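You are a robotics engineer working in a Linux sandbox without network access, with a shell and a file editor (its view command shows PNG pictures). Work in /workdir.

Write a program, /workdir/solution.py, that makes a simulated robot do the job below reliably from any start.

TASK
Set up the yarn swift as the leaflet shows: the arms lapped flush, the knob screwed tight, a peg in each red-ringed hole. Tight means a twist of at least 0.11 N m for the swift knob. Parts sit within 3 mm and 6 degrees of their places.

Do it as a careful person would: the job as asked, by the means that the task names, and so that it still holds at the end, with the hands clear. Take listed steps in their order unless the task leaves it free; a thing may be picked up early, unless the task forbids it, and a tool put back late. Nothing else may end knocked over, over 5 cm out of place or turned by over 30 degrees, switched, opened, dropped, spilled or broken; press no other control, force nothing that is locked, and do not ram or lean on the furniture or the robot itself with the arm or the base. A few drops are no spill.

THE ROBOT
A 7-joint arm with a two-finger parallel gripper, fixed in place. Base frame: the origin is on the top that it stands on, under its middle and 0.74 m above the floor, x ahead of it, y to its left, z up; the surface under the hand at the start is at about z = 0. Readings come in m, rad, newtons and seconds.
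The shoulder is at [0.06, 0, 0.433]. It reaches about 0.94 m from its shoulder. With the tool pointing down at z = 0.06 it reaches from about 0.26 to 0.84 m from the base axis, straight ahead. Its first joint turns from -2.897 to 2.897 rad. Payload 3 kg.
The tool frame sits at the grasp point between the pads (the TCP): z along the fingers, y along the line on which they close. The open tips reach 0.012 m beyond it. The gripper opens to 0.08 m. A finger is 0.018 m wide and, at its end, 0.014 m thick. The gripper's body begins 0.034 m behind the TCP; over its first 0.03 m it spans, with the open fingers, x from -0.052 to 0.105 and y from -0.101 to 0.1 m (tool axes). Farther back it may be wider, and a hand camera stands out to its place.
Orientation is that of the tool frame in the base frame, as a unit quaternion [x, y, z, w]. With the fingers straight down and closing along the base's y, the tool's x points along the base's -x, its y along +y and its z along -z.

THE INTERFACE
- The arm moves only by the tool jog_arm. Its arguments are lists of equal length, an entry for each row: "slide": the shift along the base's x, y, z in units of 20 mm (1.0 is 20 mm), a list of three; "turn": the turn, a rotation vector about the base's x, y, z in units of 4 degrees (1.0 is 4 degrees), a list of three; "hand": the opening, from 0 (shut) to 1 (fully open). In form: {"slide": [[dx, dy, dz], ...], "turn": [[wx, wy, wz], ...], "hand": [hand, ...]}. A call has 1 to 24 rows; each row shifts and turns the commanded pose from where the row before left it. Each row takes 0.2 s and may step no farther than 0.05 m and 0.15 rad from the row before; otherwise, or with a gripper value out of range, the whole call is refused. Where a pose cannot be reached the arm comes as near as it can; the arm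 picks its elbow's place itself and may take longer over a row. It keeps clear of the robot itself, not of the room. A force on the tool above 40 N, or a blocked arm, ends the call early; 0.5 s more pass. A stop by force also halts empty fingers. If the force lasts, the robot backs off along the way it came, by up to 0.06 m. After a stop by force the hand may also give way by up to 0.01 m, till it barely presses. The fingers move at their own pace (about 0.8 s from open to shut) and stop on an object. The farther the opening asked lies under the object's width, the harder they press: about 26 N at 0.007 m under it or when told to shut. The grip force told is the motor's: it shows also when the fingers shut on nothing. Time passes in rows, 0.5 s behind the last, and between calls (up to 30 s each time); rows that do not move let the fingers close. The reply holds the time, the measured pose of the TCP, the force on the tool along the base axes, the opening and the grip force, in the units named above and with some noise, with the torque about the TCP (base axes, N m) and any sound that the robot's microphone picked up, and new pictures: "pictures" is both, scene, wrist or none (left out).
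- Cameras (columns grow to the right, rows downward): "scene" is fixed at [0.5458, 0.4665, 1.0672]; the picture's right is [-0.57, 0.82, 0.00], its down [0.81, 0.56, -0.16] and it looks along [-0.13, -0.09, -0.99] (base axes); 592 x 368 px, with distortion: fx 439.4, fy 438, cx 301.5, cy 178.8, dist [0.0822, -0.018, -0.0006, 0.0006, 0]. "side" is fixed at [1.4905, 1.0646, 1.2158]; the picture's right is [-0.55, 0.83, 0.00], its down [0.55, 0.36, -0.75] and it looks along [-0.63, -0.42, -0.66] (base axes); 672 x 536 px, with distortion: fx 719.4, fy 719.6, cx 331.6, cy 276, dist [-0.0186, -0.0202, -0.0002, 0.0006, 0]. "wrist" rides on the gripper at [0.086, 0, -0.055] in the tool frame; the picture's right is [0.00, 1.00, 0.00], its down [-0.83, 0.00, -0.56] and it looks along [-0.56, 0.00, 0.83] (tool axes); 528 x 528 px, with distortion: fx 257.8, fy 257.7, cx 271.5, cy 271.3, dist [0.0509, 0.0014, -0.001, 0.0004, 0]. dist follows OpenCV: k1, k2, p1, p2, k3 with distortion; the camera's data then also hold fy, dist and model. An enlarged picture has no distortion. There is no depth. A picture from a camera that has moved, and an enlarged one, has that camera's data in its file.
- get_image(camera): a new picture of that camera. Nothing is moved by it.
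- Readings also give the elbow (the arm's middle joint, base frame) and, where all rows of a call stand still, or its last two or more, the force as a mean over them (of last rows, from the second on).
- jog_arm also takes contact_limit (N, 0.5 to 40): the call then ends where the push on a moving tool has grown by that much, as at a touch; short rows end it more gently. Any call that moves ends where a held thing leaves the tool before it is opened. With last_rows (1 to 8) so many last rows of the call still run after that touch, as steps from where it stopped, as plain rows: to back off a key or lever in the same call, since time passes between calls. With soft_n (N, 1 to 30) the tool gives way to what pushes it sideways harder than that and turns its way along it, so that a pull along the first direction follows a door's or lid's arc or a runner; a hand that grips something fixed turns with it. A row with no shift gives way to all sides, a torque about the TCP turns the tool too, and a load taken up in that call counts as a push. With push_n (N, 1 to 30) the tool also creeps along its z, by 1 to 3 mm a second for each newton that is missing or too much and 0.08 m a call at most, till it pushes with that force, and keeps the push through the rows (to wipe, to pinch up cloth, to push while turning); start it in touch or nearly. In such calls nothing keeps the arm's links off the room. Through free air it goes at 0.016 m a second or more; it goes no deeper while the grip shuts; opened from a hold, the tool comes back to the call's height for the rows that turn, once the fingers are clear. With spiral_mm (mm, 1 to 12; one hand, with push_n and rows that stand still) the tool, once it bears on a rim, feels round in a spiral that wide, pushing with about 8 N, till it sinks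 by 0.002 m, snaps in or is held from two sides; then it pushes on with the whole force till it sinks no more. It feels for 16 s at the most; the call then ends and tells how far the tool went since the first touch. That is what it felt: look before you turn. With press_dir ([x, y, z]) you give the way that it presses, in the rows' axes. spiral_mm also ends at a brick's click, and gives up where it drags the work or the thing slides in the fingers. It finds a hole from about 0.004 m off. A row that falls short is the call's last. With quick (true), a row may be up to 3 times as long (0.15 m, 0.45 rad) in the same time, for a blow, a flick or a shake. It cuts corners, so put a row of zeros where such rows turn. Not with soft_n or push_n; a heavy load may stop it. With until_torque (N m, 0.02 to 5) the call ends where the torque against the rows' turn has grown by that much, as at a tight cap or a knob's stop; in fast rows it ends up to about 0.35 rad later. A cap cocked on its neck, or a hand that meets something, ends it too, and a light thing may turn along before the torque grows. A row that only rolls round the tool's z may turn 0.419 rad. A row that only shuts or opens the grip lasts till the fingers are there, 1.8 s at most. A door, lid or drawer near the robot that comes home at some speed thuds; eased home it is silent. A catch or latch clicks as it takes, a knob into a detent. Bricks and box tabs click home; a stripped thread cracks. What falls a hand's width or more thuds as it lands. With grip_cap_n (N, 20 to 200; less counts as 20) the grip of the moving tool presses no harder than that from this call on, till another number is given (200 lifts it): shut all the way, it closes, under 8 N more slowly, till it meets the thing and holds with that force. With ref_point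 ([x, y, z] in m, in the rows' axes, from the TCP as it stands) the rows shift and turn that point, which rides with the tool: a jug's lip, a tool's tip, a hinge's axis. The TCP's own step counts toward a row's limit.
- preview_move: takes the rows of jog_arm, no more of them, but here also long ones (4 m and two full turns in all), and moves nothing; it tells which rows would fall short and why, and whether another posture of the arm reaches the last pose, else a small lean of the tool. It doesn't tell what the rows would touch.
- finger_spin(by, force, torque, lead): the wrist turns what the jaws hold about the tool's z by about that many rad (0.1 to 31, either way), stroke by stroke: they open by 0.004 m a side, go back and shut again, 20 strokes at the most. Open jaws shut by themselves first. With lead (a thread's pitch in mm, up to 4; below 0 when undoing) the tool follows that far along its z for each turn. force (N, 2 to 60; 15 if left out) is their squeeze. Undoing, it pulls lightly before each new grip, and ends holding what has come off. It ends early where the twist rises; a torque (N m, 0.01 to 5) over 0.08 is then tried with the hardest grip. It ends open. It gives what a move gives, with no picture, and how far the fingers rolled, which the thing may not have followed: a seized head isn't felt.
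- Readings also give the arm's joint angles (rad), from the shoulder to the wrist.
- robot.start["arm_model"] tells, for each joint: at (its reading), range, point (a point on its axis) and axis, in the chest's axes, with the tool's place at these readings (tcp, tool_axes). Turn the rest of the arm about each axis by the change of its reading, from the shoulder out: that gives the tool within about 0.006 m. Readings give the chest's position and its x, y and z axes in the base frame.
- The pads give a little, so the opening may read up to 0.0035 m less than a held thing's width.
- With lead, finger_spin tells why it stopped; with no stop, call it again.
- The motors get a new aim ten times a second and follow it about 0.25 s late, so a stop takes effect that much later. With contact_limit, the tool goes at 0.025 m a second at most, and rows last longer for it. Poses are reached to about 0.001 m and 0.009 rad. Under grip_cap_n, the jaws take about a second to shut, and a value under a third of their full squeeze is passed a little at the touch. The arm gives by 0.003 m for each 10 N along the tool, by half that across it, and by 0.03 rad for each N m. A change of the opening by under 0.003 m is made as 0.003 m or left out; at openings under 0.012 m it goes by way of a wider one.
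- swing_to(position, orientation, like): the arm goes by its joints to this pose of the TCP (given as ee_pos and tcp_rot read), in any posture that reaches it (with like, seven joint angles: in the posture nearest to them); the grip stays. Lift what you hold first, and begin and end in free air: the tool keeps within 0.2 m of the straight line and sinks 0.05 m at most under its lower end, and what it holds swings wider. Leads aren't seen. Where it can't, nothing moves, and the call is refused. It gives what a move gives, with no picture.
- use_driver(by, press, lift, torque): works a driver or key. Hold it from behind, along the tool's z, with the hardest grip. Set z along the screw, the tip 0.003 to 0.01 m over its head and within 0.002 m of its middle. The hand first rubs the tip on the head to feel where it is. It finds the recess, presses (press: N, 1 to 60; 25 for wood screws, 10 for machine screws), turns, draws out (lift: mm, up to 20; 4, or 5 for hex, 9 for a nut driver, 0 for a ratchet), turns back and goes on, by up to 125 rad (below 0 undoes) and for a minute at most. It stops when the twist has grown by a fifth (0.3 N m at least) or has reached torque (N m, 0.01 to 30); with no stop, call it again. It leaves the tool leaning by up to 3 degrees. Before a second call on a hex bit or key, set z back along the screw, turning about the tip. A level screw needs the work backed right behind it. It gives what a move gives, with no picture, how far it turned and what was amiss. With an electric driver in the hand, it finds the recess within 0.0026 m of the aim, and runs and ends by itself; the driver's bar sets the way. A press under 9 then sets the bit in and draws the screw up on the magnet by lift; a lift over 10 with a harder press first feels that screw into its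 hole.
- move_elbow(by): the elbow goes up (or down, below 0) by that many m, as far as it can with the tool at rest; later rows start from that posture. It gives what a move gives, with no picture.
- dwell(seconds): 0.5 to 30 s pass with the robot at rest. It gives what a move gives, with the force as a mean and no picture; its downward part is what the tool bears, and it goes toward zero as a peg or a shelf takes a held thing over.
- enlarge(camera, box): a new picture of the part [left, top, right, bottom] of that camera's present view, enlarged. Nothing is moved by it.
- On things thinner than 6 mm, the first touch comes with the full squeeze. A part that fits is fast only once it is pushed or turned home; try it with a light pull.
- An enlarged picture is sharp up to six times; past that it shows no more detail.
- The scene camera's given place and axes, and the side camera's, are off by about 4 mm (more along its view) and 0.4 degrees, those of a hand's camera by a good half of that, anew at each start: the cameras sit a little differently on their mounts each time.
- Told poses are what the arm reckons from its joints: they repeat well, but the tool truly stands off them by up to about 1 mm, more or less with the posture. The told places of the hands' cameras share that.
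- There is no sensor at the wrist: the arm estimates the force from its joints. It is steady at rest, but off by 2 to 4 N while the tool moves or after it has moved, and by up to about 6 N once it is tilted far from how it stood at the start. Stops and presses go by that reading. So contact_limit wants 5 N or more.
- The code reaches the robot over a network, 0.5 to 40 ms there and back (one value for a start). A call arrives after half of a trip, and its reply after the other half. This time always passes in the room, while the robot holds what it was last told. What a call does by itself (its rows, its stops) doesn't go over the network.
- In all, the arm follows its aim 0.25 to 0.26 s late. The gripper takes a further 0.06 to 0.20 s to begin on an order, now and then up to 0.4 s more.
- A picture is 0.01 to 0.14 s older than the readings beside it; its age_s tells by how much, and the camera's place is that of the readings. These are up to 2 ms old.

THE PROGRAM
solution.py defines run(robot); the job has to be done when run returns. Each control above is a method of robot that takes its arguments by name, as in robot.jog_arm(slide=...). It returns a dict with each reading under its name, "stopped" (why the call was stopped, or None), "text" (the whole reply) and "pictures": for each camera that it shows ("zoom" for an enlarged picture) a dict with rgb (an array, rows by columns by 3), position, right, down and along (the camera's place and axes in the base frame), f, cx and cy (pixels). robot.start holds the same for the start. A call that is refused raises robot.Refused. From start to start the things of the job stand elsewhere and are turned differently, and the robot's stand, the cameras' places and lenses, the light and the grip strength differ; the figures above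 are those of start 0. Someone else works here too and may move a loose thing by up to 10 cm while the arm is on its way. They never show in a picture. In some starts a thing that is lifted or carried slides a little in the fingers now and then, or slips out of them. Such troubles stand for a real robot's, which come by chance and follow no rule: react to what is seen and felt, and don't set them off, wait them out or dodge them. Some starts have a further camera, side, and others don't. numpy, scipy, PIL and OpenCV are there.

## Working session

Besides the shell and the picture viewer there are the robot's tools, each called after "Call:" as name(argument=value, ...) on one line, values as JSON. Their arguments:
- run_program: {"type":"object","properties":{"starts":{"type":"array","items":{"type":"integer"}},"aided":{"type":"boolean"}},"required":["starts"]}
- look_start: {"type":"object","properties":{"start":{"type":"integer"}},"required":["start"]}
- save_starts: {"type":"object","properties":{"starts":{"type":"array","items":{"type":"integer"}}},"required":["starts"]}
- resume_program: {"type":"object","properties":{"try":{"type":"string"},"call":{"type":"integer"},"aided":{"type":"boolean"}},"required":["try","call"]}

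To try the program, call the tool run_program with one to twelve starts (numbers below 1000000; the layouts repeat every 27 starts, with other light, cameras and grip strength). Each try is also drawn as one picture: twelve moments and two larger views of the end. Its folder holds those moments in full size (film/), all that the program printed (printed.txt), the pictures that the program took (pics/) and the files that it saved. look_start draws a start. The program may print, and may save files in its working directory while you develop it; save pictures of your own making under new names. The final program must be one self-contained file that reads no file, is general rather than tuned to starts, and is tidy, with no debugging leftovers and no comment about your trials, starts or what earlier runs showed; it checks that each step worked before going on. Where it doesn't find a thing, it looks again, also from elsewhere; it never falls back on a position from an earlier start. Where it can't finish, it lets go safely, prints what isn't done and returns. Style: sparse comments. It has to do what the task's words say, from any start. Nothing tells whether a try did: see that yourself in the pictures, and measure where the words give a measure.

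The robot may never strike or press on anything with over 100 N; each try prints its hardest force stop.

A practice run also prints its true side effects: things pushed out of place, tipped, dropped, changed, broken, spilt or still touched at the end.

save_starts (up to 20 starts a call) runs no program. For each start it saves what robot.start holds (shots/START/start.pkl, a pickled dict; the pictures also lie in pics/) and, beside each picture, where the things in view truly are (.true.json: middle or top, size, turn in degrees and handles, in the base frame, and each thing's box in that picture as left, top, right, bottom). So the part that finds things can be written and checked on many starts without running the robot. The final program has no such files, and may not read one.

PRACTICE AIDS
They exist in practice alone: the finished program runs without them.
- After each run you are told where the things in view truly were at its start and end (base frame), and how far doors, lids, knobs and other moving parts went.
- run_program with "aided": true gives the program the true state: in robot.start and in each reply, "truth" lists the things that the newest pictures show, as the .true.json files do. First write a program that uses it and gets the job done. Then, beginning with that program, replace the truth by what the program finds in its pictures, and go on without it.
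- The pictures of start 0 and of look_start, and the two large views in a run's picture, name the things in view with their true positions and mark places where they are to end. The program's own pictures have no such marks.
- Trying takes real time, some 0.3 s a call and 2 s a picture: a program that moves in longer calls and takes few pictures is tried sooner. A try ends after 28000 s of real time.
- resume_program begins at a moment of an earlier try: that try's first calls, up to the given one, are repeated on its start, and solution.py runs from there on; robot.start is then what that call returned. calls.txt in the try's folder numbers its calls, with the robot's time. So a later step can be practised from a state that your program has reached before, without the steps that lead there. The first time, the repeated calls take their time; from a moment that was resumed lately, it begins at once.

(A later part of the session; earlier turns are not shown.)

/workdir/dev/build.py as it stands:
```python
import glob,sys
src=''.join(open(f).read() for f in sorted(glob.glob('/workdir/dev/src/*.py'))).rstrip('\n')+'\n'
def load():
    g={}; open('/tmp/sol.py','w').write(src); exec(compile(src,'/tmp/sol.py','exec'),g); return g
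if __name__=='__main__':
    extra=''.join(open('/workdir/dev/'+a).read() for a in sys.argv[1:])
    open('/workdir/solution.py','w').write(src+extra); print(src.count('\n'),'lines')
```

View /workdir/runs/081_start288/film.png

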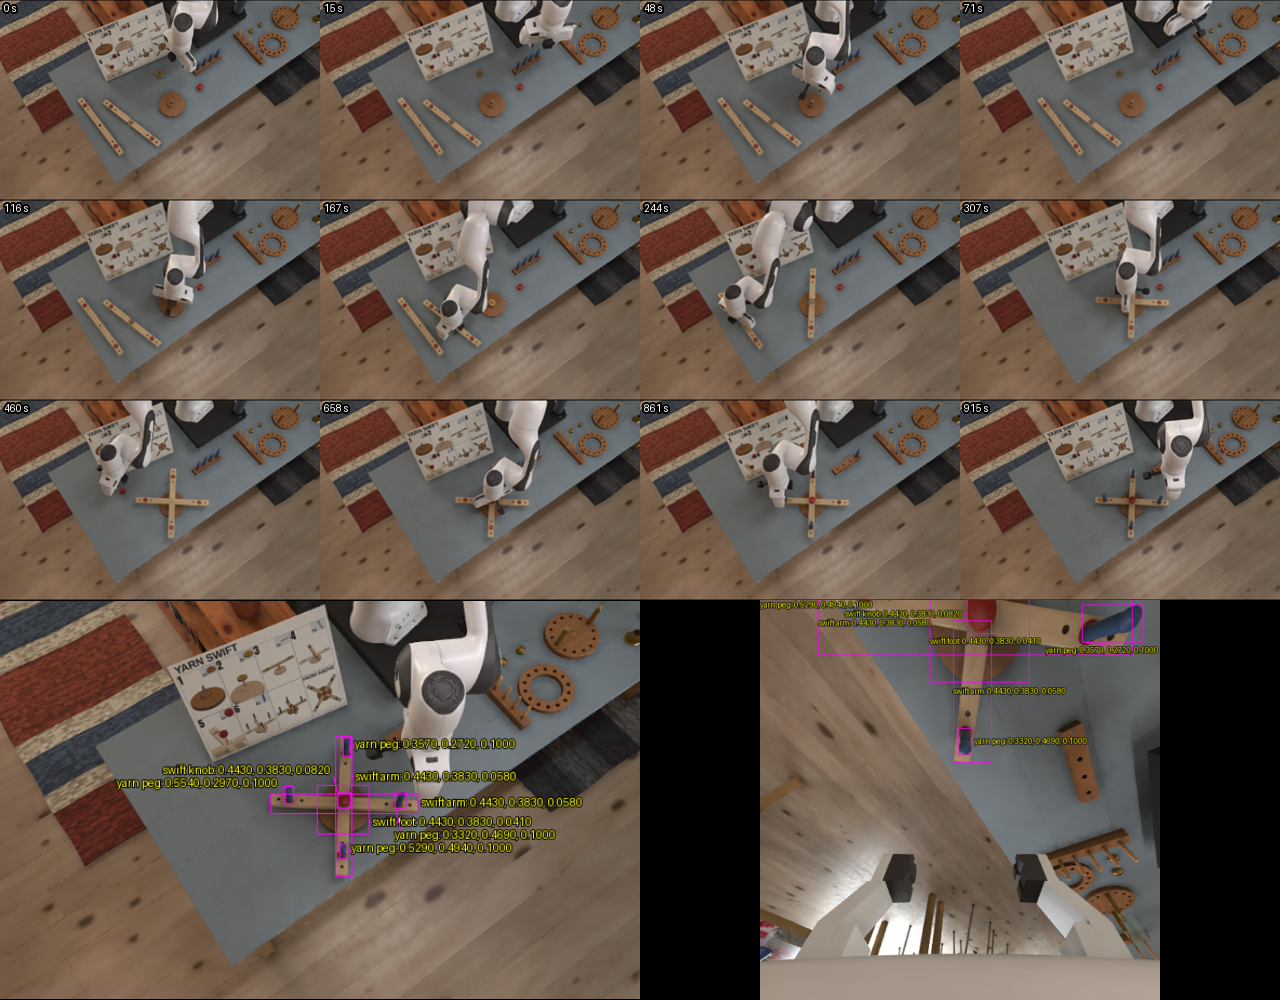

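Call:
run_program(starts=[294,295,296,297,298,299,312,313,314,315,316,317])

```text
start 294: the program ran to its end; ended at 713 s after 386 calls; force stops 0; side effects: none; picture: runs/082_start294/film.png
truly, at the start (base frame, m): swift foot middle [0.279, -0.339, 0.041], turned 37.0 degrees; thrust ring middle [0.652, -0.427, 0.005], turned 91.0 degrees; swift arm middle [0.109, -0.31, 0.009], turned -96.0 degrees; swift arm middle [-0.01, -0.342, 0.009], turned 101.0 degrees; yarn peg middle [0.592, -0.3, 0.057], turned 0.0 degrees; yarn peg middle [0.637, -0.3, 0.057], turned 0.0 degrees; yarn peg middle [0.682, -0.3, 0.057], turned 0.0 degrees; yarn peg middle [0.727, -0.3, 0.057], turned 0.0 degrees; swift knob middle [0.724, -0.441, 0.014], turned -59.0 degrees; leaflet middle [0.384, -0.029, 0.133], turned 0.0 degrees
truly, at the end (base frame, m): swift foot middle [0.278, -0.338, 0.041], turned 33.0 degrees; thrust ring middle [0.277, -0.338, 0.045], turned 86.0 degrees; swift arm middle [0.277, -0.339, 0.058], turned -108.0 degrees; swift arm middle [0.277, -0.338, 0.058], turned 162.0 degrees; yarn peg middle [0.233, -0.471, 0.1], turned -109.0 degrees; yarn peg middle [0.321, -0.206, 0.1], turned 72.0 degrees; yarn peg middle [0.41, -0.383, 0.1], turned -18.0 degrees; yarn peg middle [0.144, -0.294, 0.1], turned 141.0 degrees; swift knob middle [0.278, -0.338, 0.082], turned -47.0 degrees; leaflet middle [0.384, -0.029, 0.133], turned 0.0 degrees

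start 295: the program ran to its end; ended at 712 s after 367 calls; force stops 0; side effects: none; picture: runs/082_start295/film.png
truly, at the start (base frame, m): swift foot middle [0.414, -0.136, 0.041], turned 90.0 degrees; thrust ring middle [0.604, -0.005, 0.005], turned -81.0 degrees; swift arm middle [0.653, -0.276, 0.009], turned -113.0 degrees; swift arm middle [0.769, -0.375, 0.009], turned -127.0 degrees; yarn peg middle [0.324, 0.03, 0.057], turned 135.0 degrees; yarn peg middle [0.292, 0.062, 0.057], turned 135.0 degrees; yarn peg middle [0.26, 0.094, 0.057], turned 135.0 degrees; yarn peg middle [0.228, 0.126, 0.057], turned 135.0 degrees; swift knob middle [0.307, 0.257, 0.014], turned 62.0 degrees; lantern cane middle [0.202, 0.371, 0.047], turned 135.0 degrees; lantern cane middle [0.175, 0.344, 0.047], turned 135.0 degrees; lantern cane middle [0.148, 0.317, 0.047], turned 135.0 degrees
truly, at the end (base frame, m): swift foot middle [0.414, -0.136, 0.041], turned 89.0 degrees; thrust ring middle [0.415, -0.137, 0.045], turned -81.0 degrees; swift arm middle [0.414, -0.137, 0.058], turned 180.0 degrees; swift arm middle [0.414, -0.137, 0.058], turned -90.0 degrees; yarn peg middle [0.274, -0.136, 0.1], turned 173.0 degrees; yarn peg middle [0.554, -0.138, 0.1], turned 174.0 degrees; yarn peg middle [0.414, -0.277, 0.1], turned 85.0 degrees; yarn peg middle [0.415, 0.004, 0.1], turned -155.0 degrees; swift knob middle [0.414, -0.136, 0.082], turned 76.0 degrees

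start 296: the program ran to its end; ended at 678 s after 369 calls; force stops 0; side effects: none; picture: runs/082_start296/film.png
truly, at the start (base frame, m): swift foot middle [0.44, 0.355, 0.041], turned -153.0 degrees; thrust ring middle [0.573, 0.451, 0.005], turned 5.0 degrees; swift arm middle [0.377, 0.151, 0.009], turned 2.0 degrees; swift arm middle [0.32, 0.012, 0.009], turned 169.0 degrees; yarn peg middle [0.35, 0.543, 0.057], turned 90.0 degrees; yarn peg middle [0.35, 0.588, 0.057], turned 90.0 degrees; yarn peg middle [0.35, 0.633, 0.057], turned 90.0 degrees; yarn peg middle [0.35, 0.678, 0.057], turned 90.0 degrees; swift knob middle [0.471, 0.535, 0.014], turned 166.0 degrees; leaflet middle [0.137, 0.441, 0.133], turned 105.0 degrees
truly, at the end (base frame, m): swift foot middle [0.439, 0.352, 0.041], turned -159.0 degrees; thrust ring middle [0.438, 0.352, 0.045], turned 2.0 degrees; swift arm middle [0.439, 0.352, 0.058], turned -43.0 degrees; swift arm middle [0.439, 0.352, 0.058], turned -133.0 degrees; yarn peg middle [0.541, 0.256, 0.1], turned -44.0 degrees; yarn peg middle [0.337, 0.447, 0.1], turned 136.0 degrees; yarn peg middle [0.343, 0.25, 0.1], turned 88.0 degrees; yarn peg middle [0.535, 0.454, 0.1], turned 47.0 degrees; swift knob middle [0.439, 0.352, 0.082], turned 174.0 degrees; leaflet middle [0.137, 0.441, 0.133], turned 105.0 degrees
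Trying again: a part slipped out of the fingers

start 297: the program ran to its end; ended at 657 s after 360 calls; force stops 0; side effects: none; picture: runs/082_start297/film.png
truly, at the start (base frame, m): swift foot middle [0.271, 0.42, 0.041], turned -177.0 degrees; thrust ring middle [0.298, 0.211, 0.005], turned 130.0 degrees; swift arm middle [0.558, 0.277, 0.009], turned 110.0 degrees; swift arm middle [0.714, 0.339, 0.009], turned -76.0 degrees; yarn peg middle [0.207, 0.3, 0.057], turned -180.0 degrees; yarn peg middle [0.162, 0.3, 0.057], turned -180.0 degrees; yarn peg middle [0.117, 0.3, 0.057], turned -180.0 degrees; yarn peg middle [0.072, 0.3, 0.057], turned -180.0 degrees; swift knob middle [0.075, 0.481, 0.014], turned 54.0 degrees; lantern cane middle [-0.12, 0.455, 0.047], turned -180.0 degrees; lantern cane middle [-0.12, 0.417, 0.047], turned -180.0 degrees; lantern cane middle [-0.12, 0.379, 0.047], turned -180.0 degrees; lantern cane middle [-0.12, 0.341, 0.047], turned -180.0 degrees; lantern cane middle [-0.12, 0.303, 0.047], turned -180.0 degrees; lantern cane middle [-0.12, 0.265, 0.047], turned -180.0 degrees; lantern ring middle [-0.25, 0.42, 0.007], turned -180.0 degrees
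truly, at the end (base frame, m): swift foot middle [0.271, 0.42, 0.041], turned -177.0 degrees; thrust ring middle [0.271, 0.42, 0.045], turned 158.0 degrees; swift arm middle [0.271, 0.419, 0.058], turned 14.0 degrees; swift arm middle [0.271, 0.419, 0.058], turned -76.0 degrees; yarn peg middle [0.135, 0.386, 0.1], turned -177.0 degrees; yarn peg middle [0.407, 0.453, 0.1], turned -136.0 degrees; yarn peg middle [0.305, 0.284, 0.1], turned -118.0 degrees; yarn peg middle [0.237, 0.555, 0.1], turned -166.0 degrees; swift knob middle [0.271, 0.42, 0.082], turned -121.0 degrees

start 298: the program ran to its end; ended at 330 s after 196 calls; force stops 0; side effects: none; picture: runs/082_start298/film.png
truly, at the start (base frame, m): swift foot middle [0.563, 0.069, 0.041], turned -87.0 degrees; thrust ring middle [0.653, 0.329, 0.005], turned 136.0 degrees; swift arm middle [0.346, -0.088, 0.009], turned 123.0 degrees; swift arm middle [0.265, -0.192, 0.009], turned 147.0 degrees; yarn peg middle [0.631, 0.207, 0.057], turned 45.0 degrees; yarn peg middle [0.663, 0.239, 0.057], turned 45.0 degrees; yarn peg middle [0.695, 0.27, 0.057], turned 45.0 degrees; yarn peg middle [0.727, 0.302, 0.057], turned 45.0 degrees; swift knob middle [0.717, 0.17, 0.014], turned 177.0 degrees; leaflet middle [0.294, 0.321, 0.133], turned 46.0 degrees; potted geranium middle [0.113, 0.608, 0.11], turned -45.0 degrees
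truly, at the end (base frame, m): swift foot middle [0.563, 0.069, 0.041], turned -87.0 degrees; thrust ring middle [0.563, 0.069, 0.045], turned 146.0 degrees; swift arm middle [0.562, 0.069, 0.058], turned 172.0 degrees; swift arm middle [0.347, -0.204, 0.009], turned 144.0 degrees; yarn peg middle [0.631, 0.207, 0.057], turned 45.0 degrees; yarn peg middle [0.663, 0.239, 0.057], turned 45.0 degrees; yarn peg middle [0.695, 0.27, 0.057], turned 45.0 degrees; yarn peg middle [0.727, 0.302, 0.057], turned 45.0 degrees; swift knob middle [0.717, 0.17, 0.014], turned 177.0 degrees
Trying again: a part slipped out of the fingers
Not done: there is no room to put the upper arm down. Not fitted: upper arm, knob, peg 1, peg 2, peg 3, peg 4.

start 299: the program ran to its end; ended at 710 s after 380 calls; force stops 0; side effects: none; picture: runs/082_start299/film.png
truly, at the start (base frame, m): swift foot middle [0.645, 0.045, 0.041], turned 77.0 degrees; thrust ring middle [0.469, -0.149, 0.005], turned 157.0 degrees; swift arm middle [0.691, -0.206, 0.009], turned 28.0 degrees; swift arm middle [0.778, -0.385, 0.009], turned -114.0 degrees; yarn peg middle [0.43, 0.065, 0.057], turned 135.0 degrees; yarn peg middle [0.398, 0.097, 0.057], turned 135.0 degrees; yarn peg middle [0.366, 0.129, 0.057], turned 135.0 degrees; yarn peg middle [0.334, 0.161, 0.057], turned 135.0 degrees; swift knob middle [0.492, -0.037, 0.014], turned -125.0 degrees; lantern cane middle [0.254, 0.353, 0.047], turned 135.0 degrees; lantern cane middle [0.227, 0.326, 0.047], turned 135.0 degrees; lantern cane middle [0.281, 0.38, 0.047], turned 135.0 degrees; lantern cane middle [0.2, 0.299, 0.047], turned 135.0 degrees; lantern cane middle [0.308, 0.407, 0.047], turned 135.0 degrees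; lantern cane middle [0.173, 0.272, 0.047], turned 135.0 degrees
truly, at the end (base frame, m): swift foot middle [0.645, 0.045, 0.041], turned 75.0 degrees; thrust ring middle [0.646, 0.045, 0.045], turned 165.0 degrees; swift arm middle [0.644, 0.045, 0.058], turned 60.0 degrees; swift arm middle [0.645, 0.045, 0.058], turned -30.0 degrees; yarn peg middle [0.574, -0.076, 0.1], turned 66.0 degrees; yarn peg middle [0.715, 0.166, 0.1], turned 65.0 degrees; yarn peg middle [0.766, -0.025, 0.1], turned 156.0 degrees; yarn peg middle [0.523, 0.115, 0.1], turned -45.0 degrees; swift knob middle [0.645, 0.045, 0.082], turned -134.0 degrees

start 312: the program ran to its end; ended at 747 s after 393 calls; force stops 0; side effects: none; picture: runs/082_start312/film.png
truly, at the start (base frame, m): swift foot middle [0.392, 0.361, 0.041], turned -127.0 degrees; thrust ring middle [0.242, 0.419, 0.005], turned 38.0 degrees; swift arm middle [0.644, 0.345, 0.009], turned 109.0 degrees; swift arm middle [0.803, 0.275, 0.009], turned -77.0 degrees; yarn peg middle [0.207, 0.3, 0.057], turned -180.0 degrees; yarn peg middle [0.162, 0.3, 0.057], turned -180.0 degrees; yarn peg middle [0.117, 0.3, 0.057], turned -180.0 degrees; yarn peg middle [0.072, 0.3, 0.057], turned -180.0 degrees; swift knob middle [0.112, 0.382, 0.014], turned -92.0 degrees; lantern cane middle [-0.12, 0.379, 0.047], turned -180.0 degrees; lantern cane middle [-0.12, 0.417, 0.047], turned -180.0 degrees; lantern cane middle [-0.12, 0.341, 0.047], turned -180.0 degrees; lantern cane middle [-0.12, 0.455, 0.047], turned -180.0 degrees; lantern cane middle [-0.12, 0.303, 0.047], turned -180.0 degrees; lantern cane middle [-0.12, 0.265, 0.047], turned -180.0 degrees
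truly, at the end (base frame, m): swift foot middle [0.392, 0.361, 0.041], turned -127.0 degrees; thrust ring middle [0.393, 0.361, 0.045], turned 28.0 degrees; swift arm middle [0.392, 0.361, 0.058], turned 52.0 degrees; swift arm middle [0.392, 0.361, 0.058], turned -38.0 degrees; yarn peg middle [0.306, 0.251, 0.1], turned -128.0 degrees; yarn peg middle [0.478, 0.472, 0.1], turned -158.0 degrees; yarn peg middle [0.503, 0.275, 0.1], turned 101.0 degrees; yarn peg middle [0.281, 0.447, 0.1], turned 34.0 degrees; swift knob middle [0.392, 0.361, 0.082], turned -128.0 degrees

start 313: the program ran to its end; ended at 122 s after 89 calls; force stops 0; side effects: none; picture: runs/082_start313/film.png
truly, at the start (base frame, m): swift foot middle [0.538, -0.082, 0.041], turned -157.0 degrees; thrust ring middle [0.51, 0.091, 0.005], turned 142.0 degrees; swift arm middle [0.739, -0.226, 0.009], turned -152.0 degrees; swift arm middle [0.774, -0.386, 0.009], turned -129.0 degrees; yarn peg middle [0.43, 0.065, 0.057], turned 135.0 degrees; yarn peg middle [0.398, 0.097, 0.057], turned 135.0 degrees; yarn peg middle [0.366, 0.129, 0.057], turned 135.0 degrees; yarn peg middle [0.334, 0.161, 0.057], turned 135.0 degrees; swift knob middle [0.371, -0.014, 0.014], turned 42.0 degrees; leaflet middle [0.378, -0.318, 0.133], turned 140.0 degrees
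truly, at the end (base frame, m): swift foot middle [0.538, -0.082, 0.041], turned -157.0 degrees; thrust ring middle [0.51, 0.091, 0.005], turned 142.0 degrees; swift arm middle [0.739, -0.226, 0.009], turned -152.0 degrees; swift arm middle [0.774, -0.386, 0.009], turned -129.0 degrees; yarn peg middle [0.43, 0.065, 0.057], turned 135.0 degrees; yarn peg middle [0.398, 0.097, 0.057], turned 135.0 degrees; yarn peg middle [0.366, 0.129, 0.057], turned 135.0 degrees; yarn peg middle [0.334, 0.161, 0.057], turned 135.0 degrees; swift knob middle [0.371, -0.014, 0.014], turned 42.0 degrees
Not done: the rack cannot be measured. Not fitted: ring, lower arm, upper arm, knob, peg 1, peg 2, peg 3, peg 4.

start 314: the program ran to its end; ended at 648 s after 354 calls; force stops 0; side effects: none; picture: runs/082_start314/film.png
truly, at the start (base frame, m): 
truly, at the end (base frame, m): swift foot middle [0.631, -0.003, 0.041], turned -139.0 degrees; thrust ring middle [0.632, -0.003, 0.045], turned 115.0 degrees; swift arm middle [0.631, -0.003, 0.058], turned -158.0 degrees; swift arm middle [0.631, -0.003, 0.058], turned -68.0 degrees; yarn peg middle [0.501, -0.056, 0.1], turned 29.0 degrees; yarn peg middle [0.76, 0.051, 0.1], turned 28.0 degrees; yarn peg middle [0.684, -0.132, 0.1], turned 107.0 degrees; yarn peg middle [0.577, 0.127, 0.1], turned 137.0 degrees; swift knob middle [0.631, -0.003, 0.082], turned -158.0 degrees

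start 315: the program ran to its end; ended at 746 s after 407 calls; force stops 0; side effects: none; picture: runs/082_start315/film.png
truly, at the start (base frame, m): swift foot middle [0.443, 0.384, 0.041], turned -130.0 degrees; thrust ring middle [0.39, 0.195, 0.005], turned -73.0 degrees; swift arm middle [0.675, 0.342, 0.009], turned -73.0 degrees; swift arm middle [0.815, 0.263, 0.009], turned -86.0 degrees; yarn peg middle [0.207, 0.3, 0.057], turned -180.0 degrees; yarn peg middle [0.162, 0.3, 0.057], turned -180.0 degrees; yarn peg middle [0.117, 0.3, 0.057], turned -180.0 degrees; yarn peg middle [0.072, 0.3, 0.057], turned -180.0 degrees; swift knob middle [0.258, 0.391, 0.014], turned 79.0 degrees; leaflet middle [0.436, -0.001, 0.133], turned 171.0 degrees
truly, at the end (base frame, m): swift foot middle [0.443, 0.448, 0.041], turned -130.0 degrees; thrust ring middle [0.443, 0.449, 0.045], turned -42.0 degrees; swift arm middle [0.443, 0.448, 0.058], turned 76.0 degrees; swift arm middle [0.443, 0.448, 0.058], turned -14.0 degrees; yarn peg middle [0.409, 0.312, 0.1], turned -105.0 degrees; yarn peg middle [0.477, 0.584, 0.1], turned -134.0 degrees; yarn peg middle [0.579, 0.414, 0.1], turned 124.0 degrees; yarn peg middle [0.307, 0.482, 0.1], turned 91.0 degrees; swift knob middle [0.443, 0.448, 0.082], turned 82.0 degrees

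start 316: the program ran to its end; ended at 776 s after 411 calls; force stops 0; side effects: none; picture: runs/082_start316/film.png
truly, at the start (base frame, m): swift foot middle [0.704, -0.095, 0.041], turned 127.0 degrees; thrust ring middle [0.606, 0.046, 0.005], turned -9.0 degrees; swift arm middle [0.695, -0.307, 0.009], turned -139.0 degrees; swift arm middle [0.822, -0.325, 0.009], turned -135.0 degrees; yarn peg middle [0.43, 0.065, 0.057], turned 135.0 degrees; yarn peg middle [0.398, 0.097, 0.057], turned 135.0 degrees; yarn peg middle [0.366, 0.129, 0.057], turned 135.0 degrees; yarn peg middle [0.334, 0.161, 0.057], turned 135.0 degrees; swift knob middle [0.489, -0.019, 0.014], turned 172.0 degrees; leaflet middle [0.334, -0.201, 0.133], turned 119.0 degrees
truly, at the end (base frame, m): swift foot middle [0.703, -0.095, 0.041], turned 124.0 degrees; thrust ring middle [0.704, -0.095, 0.045], turned -16.0 degrees; swift arm middle [0.703, -0.095, 0.058], turned -159.0 degrees; swift arm middle [0.704, -0.095, 0.058], turned -70.0 degrees; yarn peg middle [0.572, -0.144, 0.1], turned -174.0 degrees; yarn peg middle [0.834, -0.045, 0.1], turned 26.0 degrees; yarn peg middle [0.753, -0.226, 0.1], turned 105.0 degrees; yarn peg middle [0.654, 0.037, 0.1], turned 136.0 degrees; swift knob middle [0.703, -0.095, 0.082], turned 161.0 degrees
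Trying again: a part slipped out of the fingers

start 317: the program ran to its end; ended at 673 s after 378 calls; force stops 0; side effects: none; picture: runs/082_start317/film.png
truly, at the start (base frame, m): swift foot middle [0.488, 0.227, 0.041], turned -176.0 degrees; thrust ring middle [0.497, 0.414, 0.005], turned -175.0 degrees; swift arm middle [0.298, 0.307, 0.009], turned 80.0 degrees; swift arm middle [0.316, -0.024, 0.009], turned -158.0 degrees; yarn peg middle [0.35, 0.543, 0.057], turned 90.0 degrees; yarn peg middle [0.35, 0.588, 0.057], turned 90.0 degrees; yarn peg middle [0.35, 0.633, 0.057], turned 90.0 degrees; yarn peg middle [0.35, 0.678, 0.057], turned 90.0 degrees; swift knob middle [0.473, 0.69, 0.014], turned -160.0 degrees; leaflet middle [0.089, 0.377, 0.133], turned 103.0 degrees
truly, at the end (base frame, m): swift foot middle [0.511, 0.275, 0.041], turned -175.0 degrees; thrust ring middle [0.511, 0.275, 0.045], turned -165.0 degrees; swift arm middle [0.511, 0.275, 0.058], turned 157.0 degrees; swift arm middle [0.511, 0.275, 0.058], turned -113.0 degrees; yarn peg middle [0.641, 0.221, 0.1], turned 158.0 degrees; yarn peg middle [0.382, 0.328, 0.1], turned 157.0 degrees; yarn peg middle [0.567, 0.403, 0.1], turned 66.0 degrees; yarn peg middle [0.456, 0.146, 0.1], turned 84.0 degrees; swift knob middle [0.511, 0.275, 0.082], turned 178.0 degrees
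```

View /workdir/runs/082_start313/film.png

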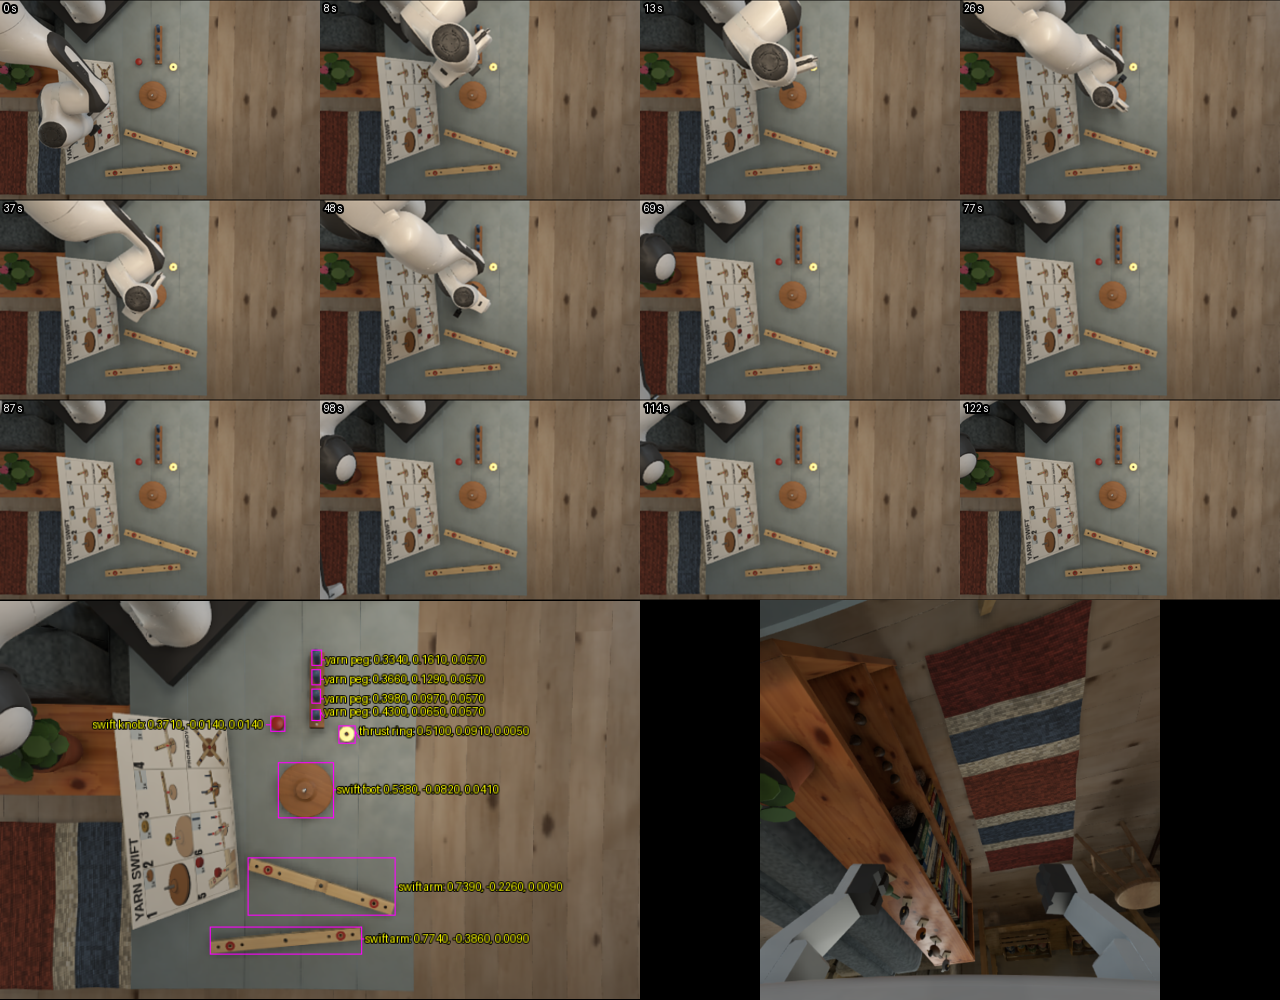

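View /workdir/runs/082_start298/film.png

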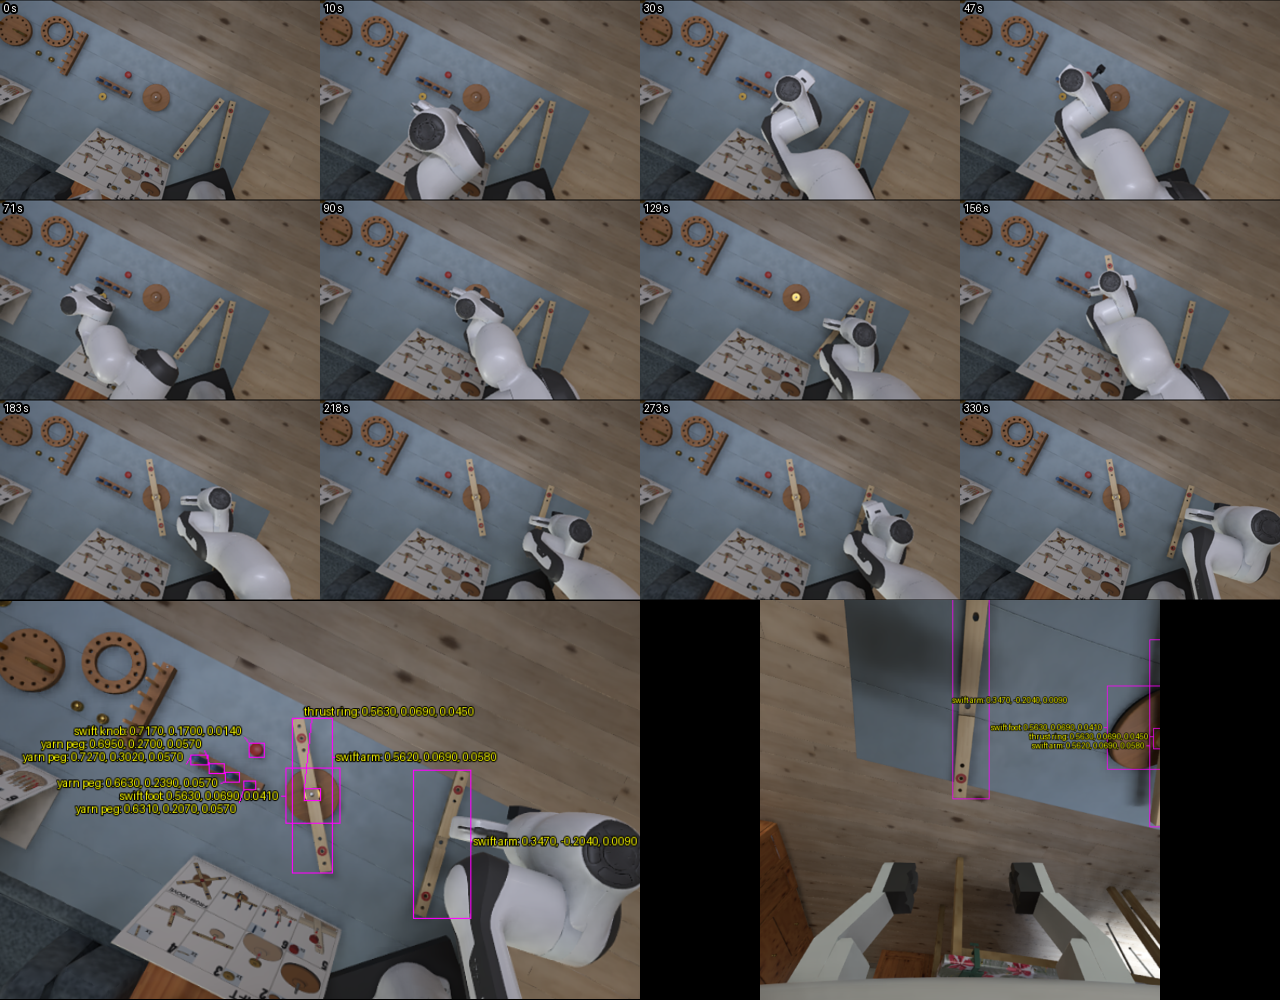

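```bash
cd /workdir; ls runs/082_start313/pics | grep png | tr '\n' ' '; echo; cat dev/dbg.py; echo ------; cat dev/rp.py; echo -----; cat dev/mkres.py; echo ----; cat dev/s.sh
```

```text
000_scene.png 000_side.png 000_wrist.png 002_scene.png 009_scene.png 019_wrist.png 022_wrist.png 031_wrist.png 034_wrist.png 043_wrist.png 048_wrist.png 060_zoom.png 065_wrist.png 066_scene.png 074_scene.png 085_zoom.png 089_wrist.png 098_zoom.png 102_wrist.png 


# ---- dev harness
import pickle as _pk, os as _os, time as _time, traceback as _tb, functools as _ft
np.set_printoptions(precision=4, suppress=True, linewidth=200)
class _Rec:
    def __init__(s, robot):
        s.r=robot; s.start=robot.start; s.Refused=robot.Refused; s.n=0; s.f=open('log.pkl','wb'); s.put('start',{},robot.start); s.truth={}; s.t=0
    def put(s,name,kw,r):
        r=dict(r); r['pictures']={k:dict(v,rgb=cv2.imencode('.png',v['rgb'])[1]) for k,v in (r.get('pictures') or {}).items()}
        _pk.dump((name,kw,r),s.f); s.f.flush()
    def __getattr__(s,name):
        def call(**kw):
            r=getattr(s.r,name)(**kw); s.n+=1; s.put(name,kw,r); _note(s,name,kw,r); return r
        return call
def _note(s,name,kw,r):
    s.t=r.get('t',s.t)
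    for t in r.get('truth') or []:
        o=s.truth.get(t['name'])
        if o and t['centre'][2]<.045 and t['name'] in('thrust ring','swift knob','swift foot') and length(np.subtract(o[0]['centre'],t['centre']))>.003 and o[0]['centre'][2]<.045: print(f'   #{s.n} MOVED',t['name'],o[0]['centre'],t['centre'])
    for n in set(t['name'] for t in r.get('truth') or []): s.truth[n]=[t for t in r['truth'] if t['name']==n]
    odd=[l for l in r['text'].split('\n') if 'reach' in l]
    if r.get('stopped') or odd or name=='finger_spin': print(f'   #{s.n} t{s.t} {name}',r.get('ee_pos'),'F',r.get('wrist_force'),'op',r.get('opening'),str(r.get('stopped'))[:90],[o[:120] for o in odd],r.get('fingers rolled',''),r.get('joint angles') if odd else '')
_R=[None]; _D=[0]
_print=print
def print(*a):
    if type(_R[0]).__name__=='Replay': _print(*a)
    else:
        with open('log.txt','a') as f: _print(*a,file=f)
def _fr(f): return f'{np.round(f.p*1000,1)} y{np.degrees(bearing(f.R[:,0])):.1f} t{np.round(np.degrees(f.R[:2,2]),1)}'
def _trace(cls,name,after=None):
    old=getattr(cls,name)
    @_ft.wraps(old)
    def new(self,*a,**k):
        args=[x for x in a if isinstance(x,(str,float,int))]
        if not after: print(' '*_D[0]+f'> {name}{args} #{_R[0].n} t{_R[0].t}')
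        _D[0]+=1
        try: r=old(self,*a,**k)
        finally: _D[0]-=1
        if after: print(' '*_D[0]+f'{name}{args} #{_R[0].n} ->',r if isinstance(r,(bool,np.bool_,float)) else '',after(self,*a))
        return r
    setattr(cls,name,new)
_fit=fit; _Q=[]; _F=[0]
def fit(views,shape,guess,*a,**k):
    r=_fit(views,shape,guess,*a,**k); _Q.append(round(float(r[1]),2))
    _F[0]=r[0]
    if 'HOOK' in globals(): HOOK(views,shape,guess,r)
    return r
def _q():
    q=list(_Q); _Q.clear(); return f'q{q}'
def _near(f,key):
    T=[t for n,l in _R[0].truth.items() if key.split()[-1] in n or key.split()[0] in n for t in l if 'lantern' not in n]
    if not T: return ''
    t=min(T,key=lambda t:length((np.array(t['centre'])-f.p)[:2])); return f" truth {t['centre']} y{t['yaw']} t{t['tilt']}"
def _at(s,n): return (_fr(s.at[n])+_near(s.at[n],n) if n in s.at else 'none')+' '+_q()
for _n in ('survey','calibrate','pick','drag','put_down','insert','find','find_swift','screw_on','release','spin_cross','wipe_off','overturn','inspect','prepare_cross','mount','stand_down'): _trace(Job,_n)
_trace(Job,'survey',lambda s:''.join(f'\n    {n} {_fr(f)}' for n,f in s.at.items())+f'\n    fixtures {[(len(c),np.round(c.mean(0),2)) for c,m in list(s.bench.fixtures.values())[2:]]} '+_q())
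_trace(Job,'calibrate',lambda s:f'{s.hand.wrist_shift.p*1000} {Rotation.from_matrix(s.hand.wrist_shift.R).as_rotvec()} '+_at(s,'foot'))
_trace(Job,'plan_cross',lambda s:f'{np.degrees(s.angle):.0f}')
_trace(Job,'locate',lambda s,n:_at(s,n)+f' pose {s.hand.pose} q3 {s.hand.state["joint angles"][2]}')
_trace(Job,'measure_held',lambda s:f'{np.round(s.held.p*1000,1)} up {np.round(np.degrees(s.held.R[:2,2]),1)} '+_q()+f' pose {s.hand.pose} q3 {s.hand.state["joint angles"][2]}')
_trace(Job,'measure_foot',lambda s:_at(s,'foot'))
_trace(Job,'measure_cross',lambda s,n,*a:_at(s,n))
_trace(Job,'leave',lambda s,*n:_q()+' fit '+_fr(_F[0]))
_trace(Job,'identify',lambda s,n,g:(_fr(s.at[n])+f' up {s.at[n].R[:,2]}'+_near(s.at[n],n) if n in s.at else 'none')+f' q{max(_Q)}'+_q()[:0])
_trace(Job,'take_bearings',lambda s:f'scene {s.hand.scene_shift*1000} rack '+_at(s,'rack'))
_plan=Job.plan
def _pl(s,b,n):
    t=_time.process_time(); r=_plan(s,b,n)
    if b is s.bench: print(' '*_D[0]+f'plan {n} {r[0]:.1f} {grasps(KINDS[n],b.at[n])[r[1]]} cpu {_time.process_time()-t:.1f}')
    return r
Job.plan=_pl
_work=Job.work
def _wk(s):
    try: _work(s)
    except Exception as e:
        print(_tb.format_exc()[-600:]); _print(repr(e)[:200])
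        for c in ('wrist','scene'): _R[0].get_image(camera=c)
        raise
Job.work=_wk
_run=run
def run(robot):
    _R[0]=robot if type(robot).__name__=='Replay' else _Rec(robot); t0=_time.process_time()
    try: _run(_R[0])
    except Exception as e:
        print(_tb.format_exc()[-700:]); _print(repr(e))
        for c in ('wrist','scene'): _R[0].get_image(camera=c)
        print([(t['name'],t['centre'],t['tilt']) for l in _R[0].truth.values() for t in l if 'lantern' not in t['name']])
    print('calls',_R[0].n,'t',_R[0].t,'cpu',round(_time.process_time()-t0))
def _dump(j):
    fr=lambda f:f and (f.p,f.R)
    return dict(start={k:v for k,v in _R[0].start.items() if k!='pictures'},at={k:fr(f) for k,f in j.at.items()},fix=j.bench.fixtures,held=fr(j.held),plain={k:getattr(j,k) for k in ('holding','built','angle','racked','room','arms_told_apart','hole')},
          hand={k:getattr(j.hand,k) for k in ('scene_shift','tones','asked','width')},state={k:v for k,v in j.hand.state.items() if k!='pictures'},shift=fr(j.hand.wrist_shift),truth=_R[0].truth)
def _keep(name):
    old=getattr(Job,name)
    def new(s,*a):
        if type(_R[0]).__name__!='Replay':
            with open('states.pkl','ab') as f: _pk.dump((_R[0].n,name,_dump(s)),f)
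        return old(s,*a)
    setattr(Job,name,new)
for _n in ('persist','pick','insert','put_down','drag','find','overturn'): _keep(_n)
------
"""replay: rp.py RUN [call numbers to draw...] ; draws last fit made after each given call"""
import sys,pickle,glob,os,numpy as np,cv2,importlib
sys.path.insert(0,'/workdir/dev')
def readlog(run):
    f=open(glob.glob(f'/workdir/runs/{run}/log.pkl')[0],'rb'); L=[]
    while True:
        try: L.append(pickle.load(f))
        except Exception: return L
def dec(r): return dict(r,pictures={k:dict(v,rgb=cv2.imdecode(v['rgb'],1)) for k,v in r['pictures'].items()})
class End(BaseException): pass
class Replay:
    class Refused(Exception): pass
    def __init__(s,run,G,stop=None): s.L=readlog(run); s.start=dec(s.L[0][2]); s.n=0; s.t=0; s.truth={}; s.G=G; s.stop=stop
    def __getattr__(s,name):
        def call(**kw):
            s.n+=1
            if s.n>=len(s.L) or (s.stop and s.n>s.stop) or s.L[s.n][0]!=name: print('replay ends at',s.n,name); raise End()
            r=dec(s.L[s.n][2]); s.G['_note'](s,name,kw,r); return r
        return call
def load(run=None):
    import build
    src=open(glob.glob(f'/workdir/runs/{run}/solution.py')[0]).read() if run else build.src+open('/workdir/dev/dbg.py').read()
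    open('/tmp/sol_rp.py','w').write(src); G={}; exec(compile(src,'/tmp/sol_rp.py','exec'),G); return G
def draw(G,v,shape,frame,size=528,tag=''):
    sc=size/v.rgb.shape[0]
    im=cv2.resize(np.uint8(255*(v.rgb[:,:,::-1]/255)**.7*(0.7+0.3*v.seen[...,None])),None,fx=sc,fy=sc,interpolation=cv2.INTER_CUBIC)
    for c,P,n in v.outline(shape,frame):
        u=v.project(frame(P)); q,ok=v.edges(frame(P),n,c,.001)
        for a,b,o in zip(u,q,ok):
            good=o and np.linalg.norm(a-b)<max(1,.0003*v.zoom(frame(P)))
            cv2.circle(im,tuple(((a+.5)*sc*16-8).astype(int)),16,(0,255,0) if good else (0,0,255),-1,cv2.LINE_AA,4)
    cv2.putText(im,tag,(4,16),0,.5,(0,255,255),1); return im[:,:size] if im.shape[1]>=size else np.pad(im,((0,0),(0,size-im.shape[1]),(0,0)))
def grid(ims,out='/workdir/view/r.png',cols=3):
    ims=list(ims); cols=min(cols,len(ims))
    while len(ims)%cols: ims.append(ims[0]*0)
    cv2.imwrite(out,np.vstack([np.hstack(ims[k:k+cols]) for k in range(0,len(ims),cols)]))
if __name__=='__main__':
    run=sys.argv[1]; own=os.environ.get('OWN'); want=[int(a) for a in sys.argv[2:]]; G=load(run if own else None); R=Replay(run,G,max(want) if want else None); got={}
    def hook(views,shape,guess,r):
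        if R.n in want and (R.n not in got or r[1]>=got[R.n][0]): got[R.n]=(r[1],[draw(G,v,shape,r[0],int(os.environ.get('S',440)),f'#{R.n} q{r[1]:.2f}') for v in views])
    G['HOOK']=hook
    try: G['run'](R)
    except End: pass
    if got: grid([i for k in sorted(got) for i in got[k][1]],cols=4)
-----
"""mkres.py RUN N CODE : debug solution that resumes RUN after call N with the job's state, and runs CODE (j = job)"""
import sys,pickle,base64,zlib,build,snap,numpy as np
run,n,code=sys.argv[1],int(sys.argv[2]),sys.argv[3]
j=snap.snap(run,n); S=dict(snap.state(run,n)); S['fix']=j.bench.fixtures; st=dict(S['start']); st['pictures']={'wrist':dict(st['pictures']['wrist'],rgb=[0]*len(st['pictures']['wrist']['rgb']))}; S['start']=st
blob=base64.b64encode(zlib.compress(pickle.dumps(S))).decode()
open('/workdir/solution.py','w').write(build.src+open('dbg.py').read()+f'''
def _run(robot):
    import base64,zlib
    S=_pk.loads(zlib.decompress(base64.b64decode("{blob}"))); now=robot.start; robot.start=S['start']; robot.n={n}; robot.truth=S['truth']
    j=Job(robot); j.at.update({{k:Frame(*f) for k,f in S['at'].items()}}); j.bench.fixtures.update(S['fix']); j.held=S['held'] and Frame(*S['held'])
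    vars(j).update(S['plain']); vars(j.hand).update(S['hand']); j.hand.state,j.hand.wrist_shift=S['state'],Frame(*S['shift']); h=j.hand
    exec({code!r},dict(globals(),j=j,h=h,robot=robot,now=now))
''')
----
python3 st.py $@ | sed 's/no-identify#[0-9]* /x/g; s/|peg [1-4]#[0-9]* /p/g; s/SLID#[0-9]*\[[^]]*\]/S/g; s/\[[0-9., -]*\]//g; s/inspect([a-z0-9 ]*)#[0-9]* //g; s/|ring#[0-9]*/R/g; s/|lower arm#[0-9]*/L/g; s/|upper arm#[0-9]*/U/g; s/|knob#[0-9]*/K/g; s/ t [0-9.]* cpu [0-9]*//; s/wipe_off(peg .)#[0-9]*/w/g' | cut -c1-500
```

```bash
cd /workdir/dev; python3 build.py dbg.py
```

```text
1799 lines
```

Call:
run_program(starts=[313,298], aided=true)

```text
start 313: the program ran to its end; ended at 116 s after 87 calls; force stops 0; side effects: none; picture: runs/083_start313/film.png
truly, at the start (base frame, m): swift foot middle [0.538, -0.082, 0.041], turned -157.0 degrees; thrust ring middle [0.51, 0.091, 0.005], turned 142.0 degrees; swift arm middle [0.739, -0.226, 0.009], turned -152.0 degrees; swift arm middle [0.774, -0.386, 0.009], turned -129.0 degrees; yarn peg middle [0.43, 0.065, 0.057], turned 135.0 degrees; yarn peg middle [0.398, 0.097, 0.057], turned 135.0 degrees; yarn peg middle [0.366, 0.129, 0.057], turned 135.0 degrees; yarn peg middle [0.334, 0.161, 0.057], turned 135.0 degrees; swift knob middle [0.371, -0.014, 0.014], turned 42.0 degrees; leaflet middle [0.378, -0.318, 0.133], turned 140.0 degrees
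truly, at the end (base frame, m): swift foot middle [0.538, -0.082, 0.041], turned -157.0 degrees; thrust ring middle [0.51, 0.091, 0.005], turned 142.0 degrees; swift arm middle [0.739, -0.226, 0.009], turned -152.0 degrees; swift arm middle [0.774, -0.386, 0.009], turned -129.0 degrees; yarn peg middle [0.43, 0.065, 0.057], turned 135.0 degrees; yarn peg middle [0.398, 0.097, 0.057], turned 135.0 degrees; yarn peg middle [0.366, 0.129, 0.057], turned 135.0 degrees; yarn peg middle [0.334, 0.161, 0.057], turned 135.0 degrees; swift knob middle [0.371, -0.014, 0.014], turned 42.0 degrees
Trouble('the rack cannot be measured')

start 298: the program ran to its end; ended at 937 s after 517 calls; force stops 0; side effects: none; picture: runs/083_start298/film.png
truly, at the start (base frame, m): swift foot middle [0.563, 0.069, 0.041], turned -87.0 degrees; thrust ring middle [0.653, 0.329, 0.005], turned 136.0 degrees; swift arm middle [0.346, -0.088, 0.009], turned 123.0 degrees; swift arm middle [0.265, -0.192, 0.009], turned 147.0 degrees; yarn peg middle [0.631, 0.207, 0.057], turned 45.0 degrees; yarn peg middle [0.663, 0.239, 0.057], turned 45.0 degrees; yarn peg middle [0.695, 0.27, 0.057], turned 45.0 degrees; yarn peg middle [0.727, 0.302, 0.057], turned 45.0 degrees; swift knob middle [0.717, 0.17, 0.014], turned 177.0 degrees; leaflet middle [0.294, 0.321, 0.133], turned 46.0 degrees; potted geranium middle [0.113, 0.608, 0.11], turned -45.0 degrees
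truly, at the end (base frame, m): swift foot middle [0.562, 0.068, 0.041], turned -87.0 degrees; thrust ring middle [0.563, 0.069, 0.045], turned 175.0 degrees; swift arm middle [0.562, 0.068, 0.058], turned 173.0 degrees; swift arm middle [0.562, 0.068, 0.058], turned 83.0 degrees; yarn peg middle [0.546, -0.071, 0.1], turned -11.0 degrees; yarn peg middle [0.579, 0.207, 0.1], turned 88.0 degrees; yarn peg middle [0.423, 0.085, 0.1], turned -2.0 degrees; yarn peg middle [0.701, 0.051, 0.1], turned 0.0 degrees; swift knob middle [0.562, 0.068, 0.082], turned -88.0 degrees
```

```bash
cd /workdir; cut -c1-260 runs/083_start313/log.txt | head -50; echo =========; grep -n "mount\['upper" runs/083_start298/log.txt | head -3; awk '/mount\[.upper/{f=1} /screw_on/{f=0} f' runs/083_start298/log.txt | cut -c1-250 | head -70
```

```text
  > survey[] #0 t0
 survey[] #9 ->  
    foot [532. -84.   0.] y0.0 t[0. 0.]
    rack [ 412. -696.    0.] y135.0 t[0. 0.]
    peg 1 [ 459.7 -743.7    9. ] y135.0 t[0. 0.]
    peg 2 [ 427.9 -711.9    9. ] y135.0 t[0. 0.]
    peg 3 [ 396.1 -680.1    9. ] y135.0 t[0. 0.]
    peg 4 [ 364.3 -648.3    9. ] y135.0 t[0. 0.]
    lower arm [ 768. -392.    0.] y51.0 t[0. 0.]
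    upper arm [ 736. -232.    0.] y27.0 t[0. 0.]
    knob [364. -16.   0.] y0.0 t[0. 0.]
    fixtures [(316, array([ 0.36, -0.33,  0.12]))] q[0.59, 0.45, 0.42, 0.38, 0.4]
  > calibrate[] #9 t8.9
 calibrate[] #39 ->  [ 2.0267 -2.1161 -1.5247] [-0.0011  0.0054  0.0031] [537.6 -82.1   0. ] y1.2 t[0. 0.] truth [0.538, -0.082, 0.041] y-157.0 t0 q[0.88]
 > find['rack'] #48 t61.2
 > find['rack'] #67 t87.7
 > find['rack'] #77 t102.1
Traceback (most recent call last):
  File "solution.py", line 1874, in _wk
    try: _work(s)
         ~~~~~^^^
  File "solution.py", line 1768, in work
    self.take_bearings()
    ~~~~~~~~~~~~~~~~~~^^
  File "solution.py", line 1837, in new
    try: r=old(self,*a,**k)
           ~~~^^^^^^^^^^^^^
  File "solution.py", line 1191, in take_bearings
    self.measure_rack()
    ~~~~~~~~~~~~~~~~~^^
  File "solution.py", line 1178, in measure_rack
    raise Trouble('the rack cannot be measured')
<run_path>.Trouble: the rack cannot be measured

Not done: the rack cannot be measured. Not fitted: ring, lower arm, upper arm, knob, peg 1, peg 2, peg 3, peg 4.
> stand_down[] #82 t107.6
calls 87 t 115.7 cpu 13
=========
81:> mount['upper arm'] #299 t470.1
> mount['upper arm'] #299 t470.1
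 > pick['upper arm'] #299 t470.1
  plan upper arm 3.1 [ 0.2883 -0.2101  0.0143 -0.576   0.    ] cpu 1.0
  locate['upper arm'] #309 -> True [ 265.  -192.3    0. ] y147.4 t[0. 0.] truth [0.265, -0.192, 0.009] y147.0 t180 q[0.99, 0.99, 0.99, 0.99, 0.99, 0.99, 0.99] pose [ 0.288  -0.2107  0.1043 -0.5802 -0.0042] q3 0.003
  locate['upper arm'] #313 -> True [ 264.8 -192.2    0. ] y147.3 t[0. 0.] truth [0.265, -0.192, 0.009] y147.0 t180 q[0.99, 0.99, 0.99, 0.99, 0.99, 0.98, 0.98] pose [ 0.2928 -0.2094  0.0446 -0.5695 -0.0014] q3 0.023
 > insert[] #318 t497.8
  measure_held[] #327 -> True [21.8 -0.3 31.4] up [30. -0.] q[0.39, 0.72, 0.04, 0.43, 0.99] pose [ 0.5583  0.035   0.13   -1.6996 -0.0015] q3 -0.002
  measure_held[] #331 -> True [21.9 -0.3 31.3] up [29.8 -0. ] q[0.99] pose [ 0.5588  0.0346  0.1111 -1.7022  0.5434] q3 0.302
  measure_foot[] #332 -> True [562.5  68.8   0. ] y0.1 t[0. 0.] truth [0.563, 0.069, 0.041] y-87.0 t0 q[1.0]
  measure_cross['lower arm'] #333 -> True [562.5  69.3  48.7] y172.7 t[-0.1 -0.4] truth [0.563, 0.069, 0.058] y173.0 t0 q[1.0]
   #336 t520.9 jog_arm [0.5588, 0.0335, 0.0639] F [-1.6, -3.0, 2.8] op 0.0297 stopped in row 12: the force on the tool changed by as much as was asked; the commanded po []  
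  > release[] #336 t520.9
 leave[] #342 ->  q[1.0] fit [563.3  68.3  48.8] y-97.0 t[-0.2  0.2]
```

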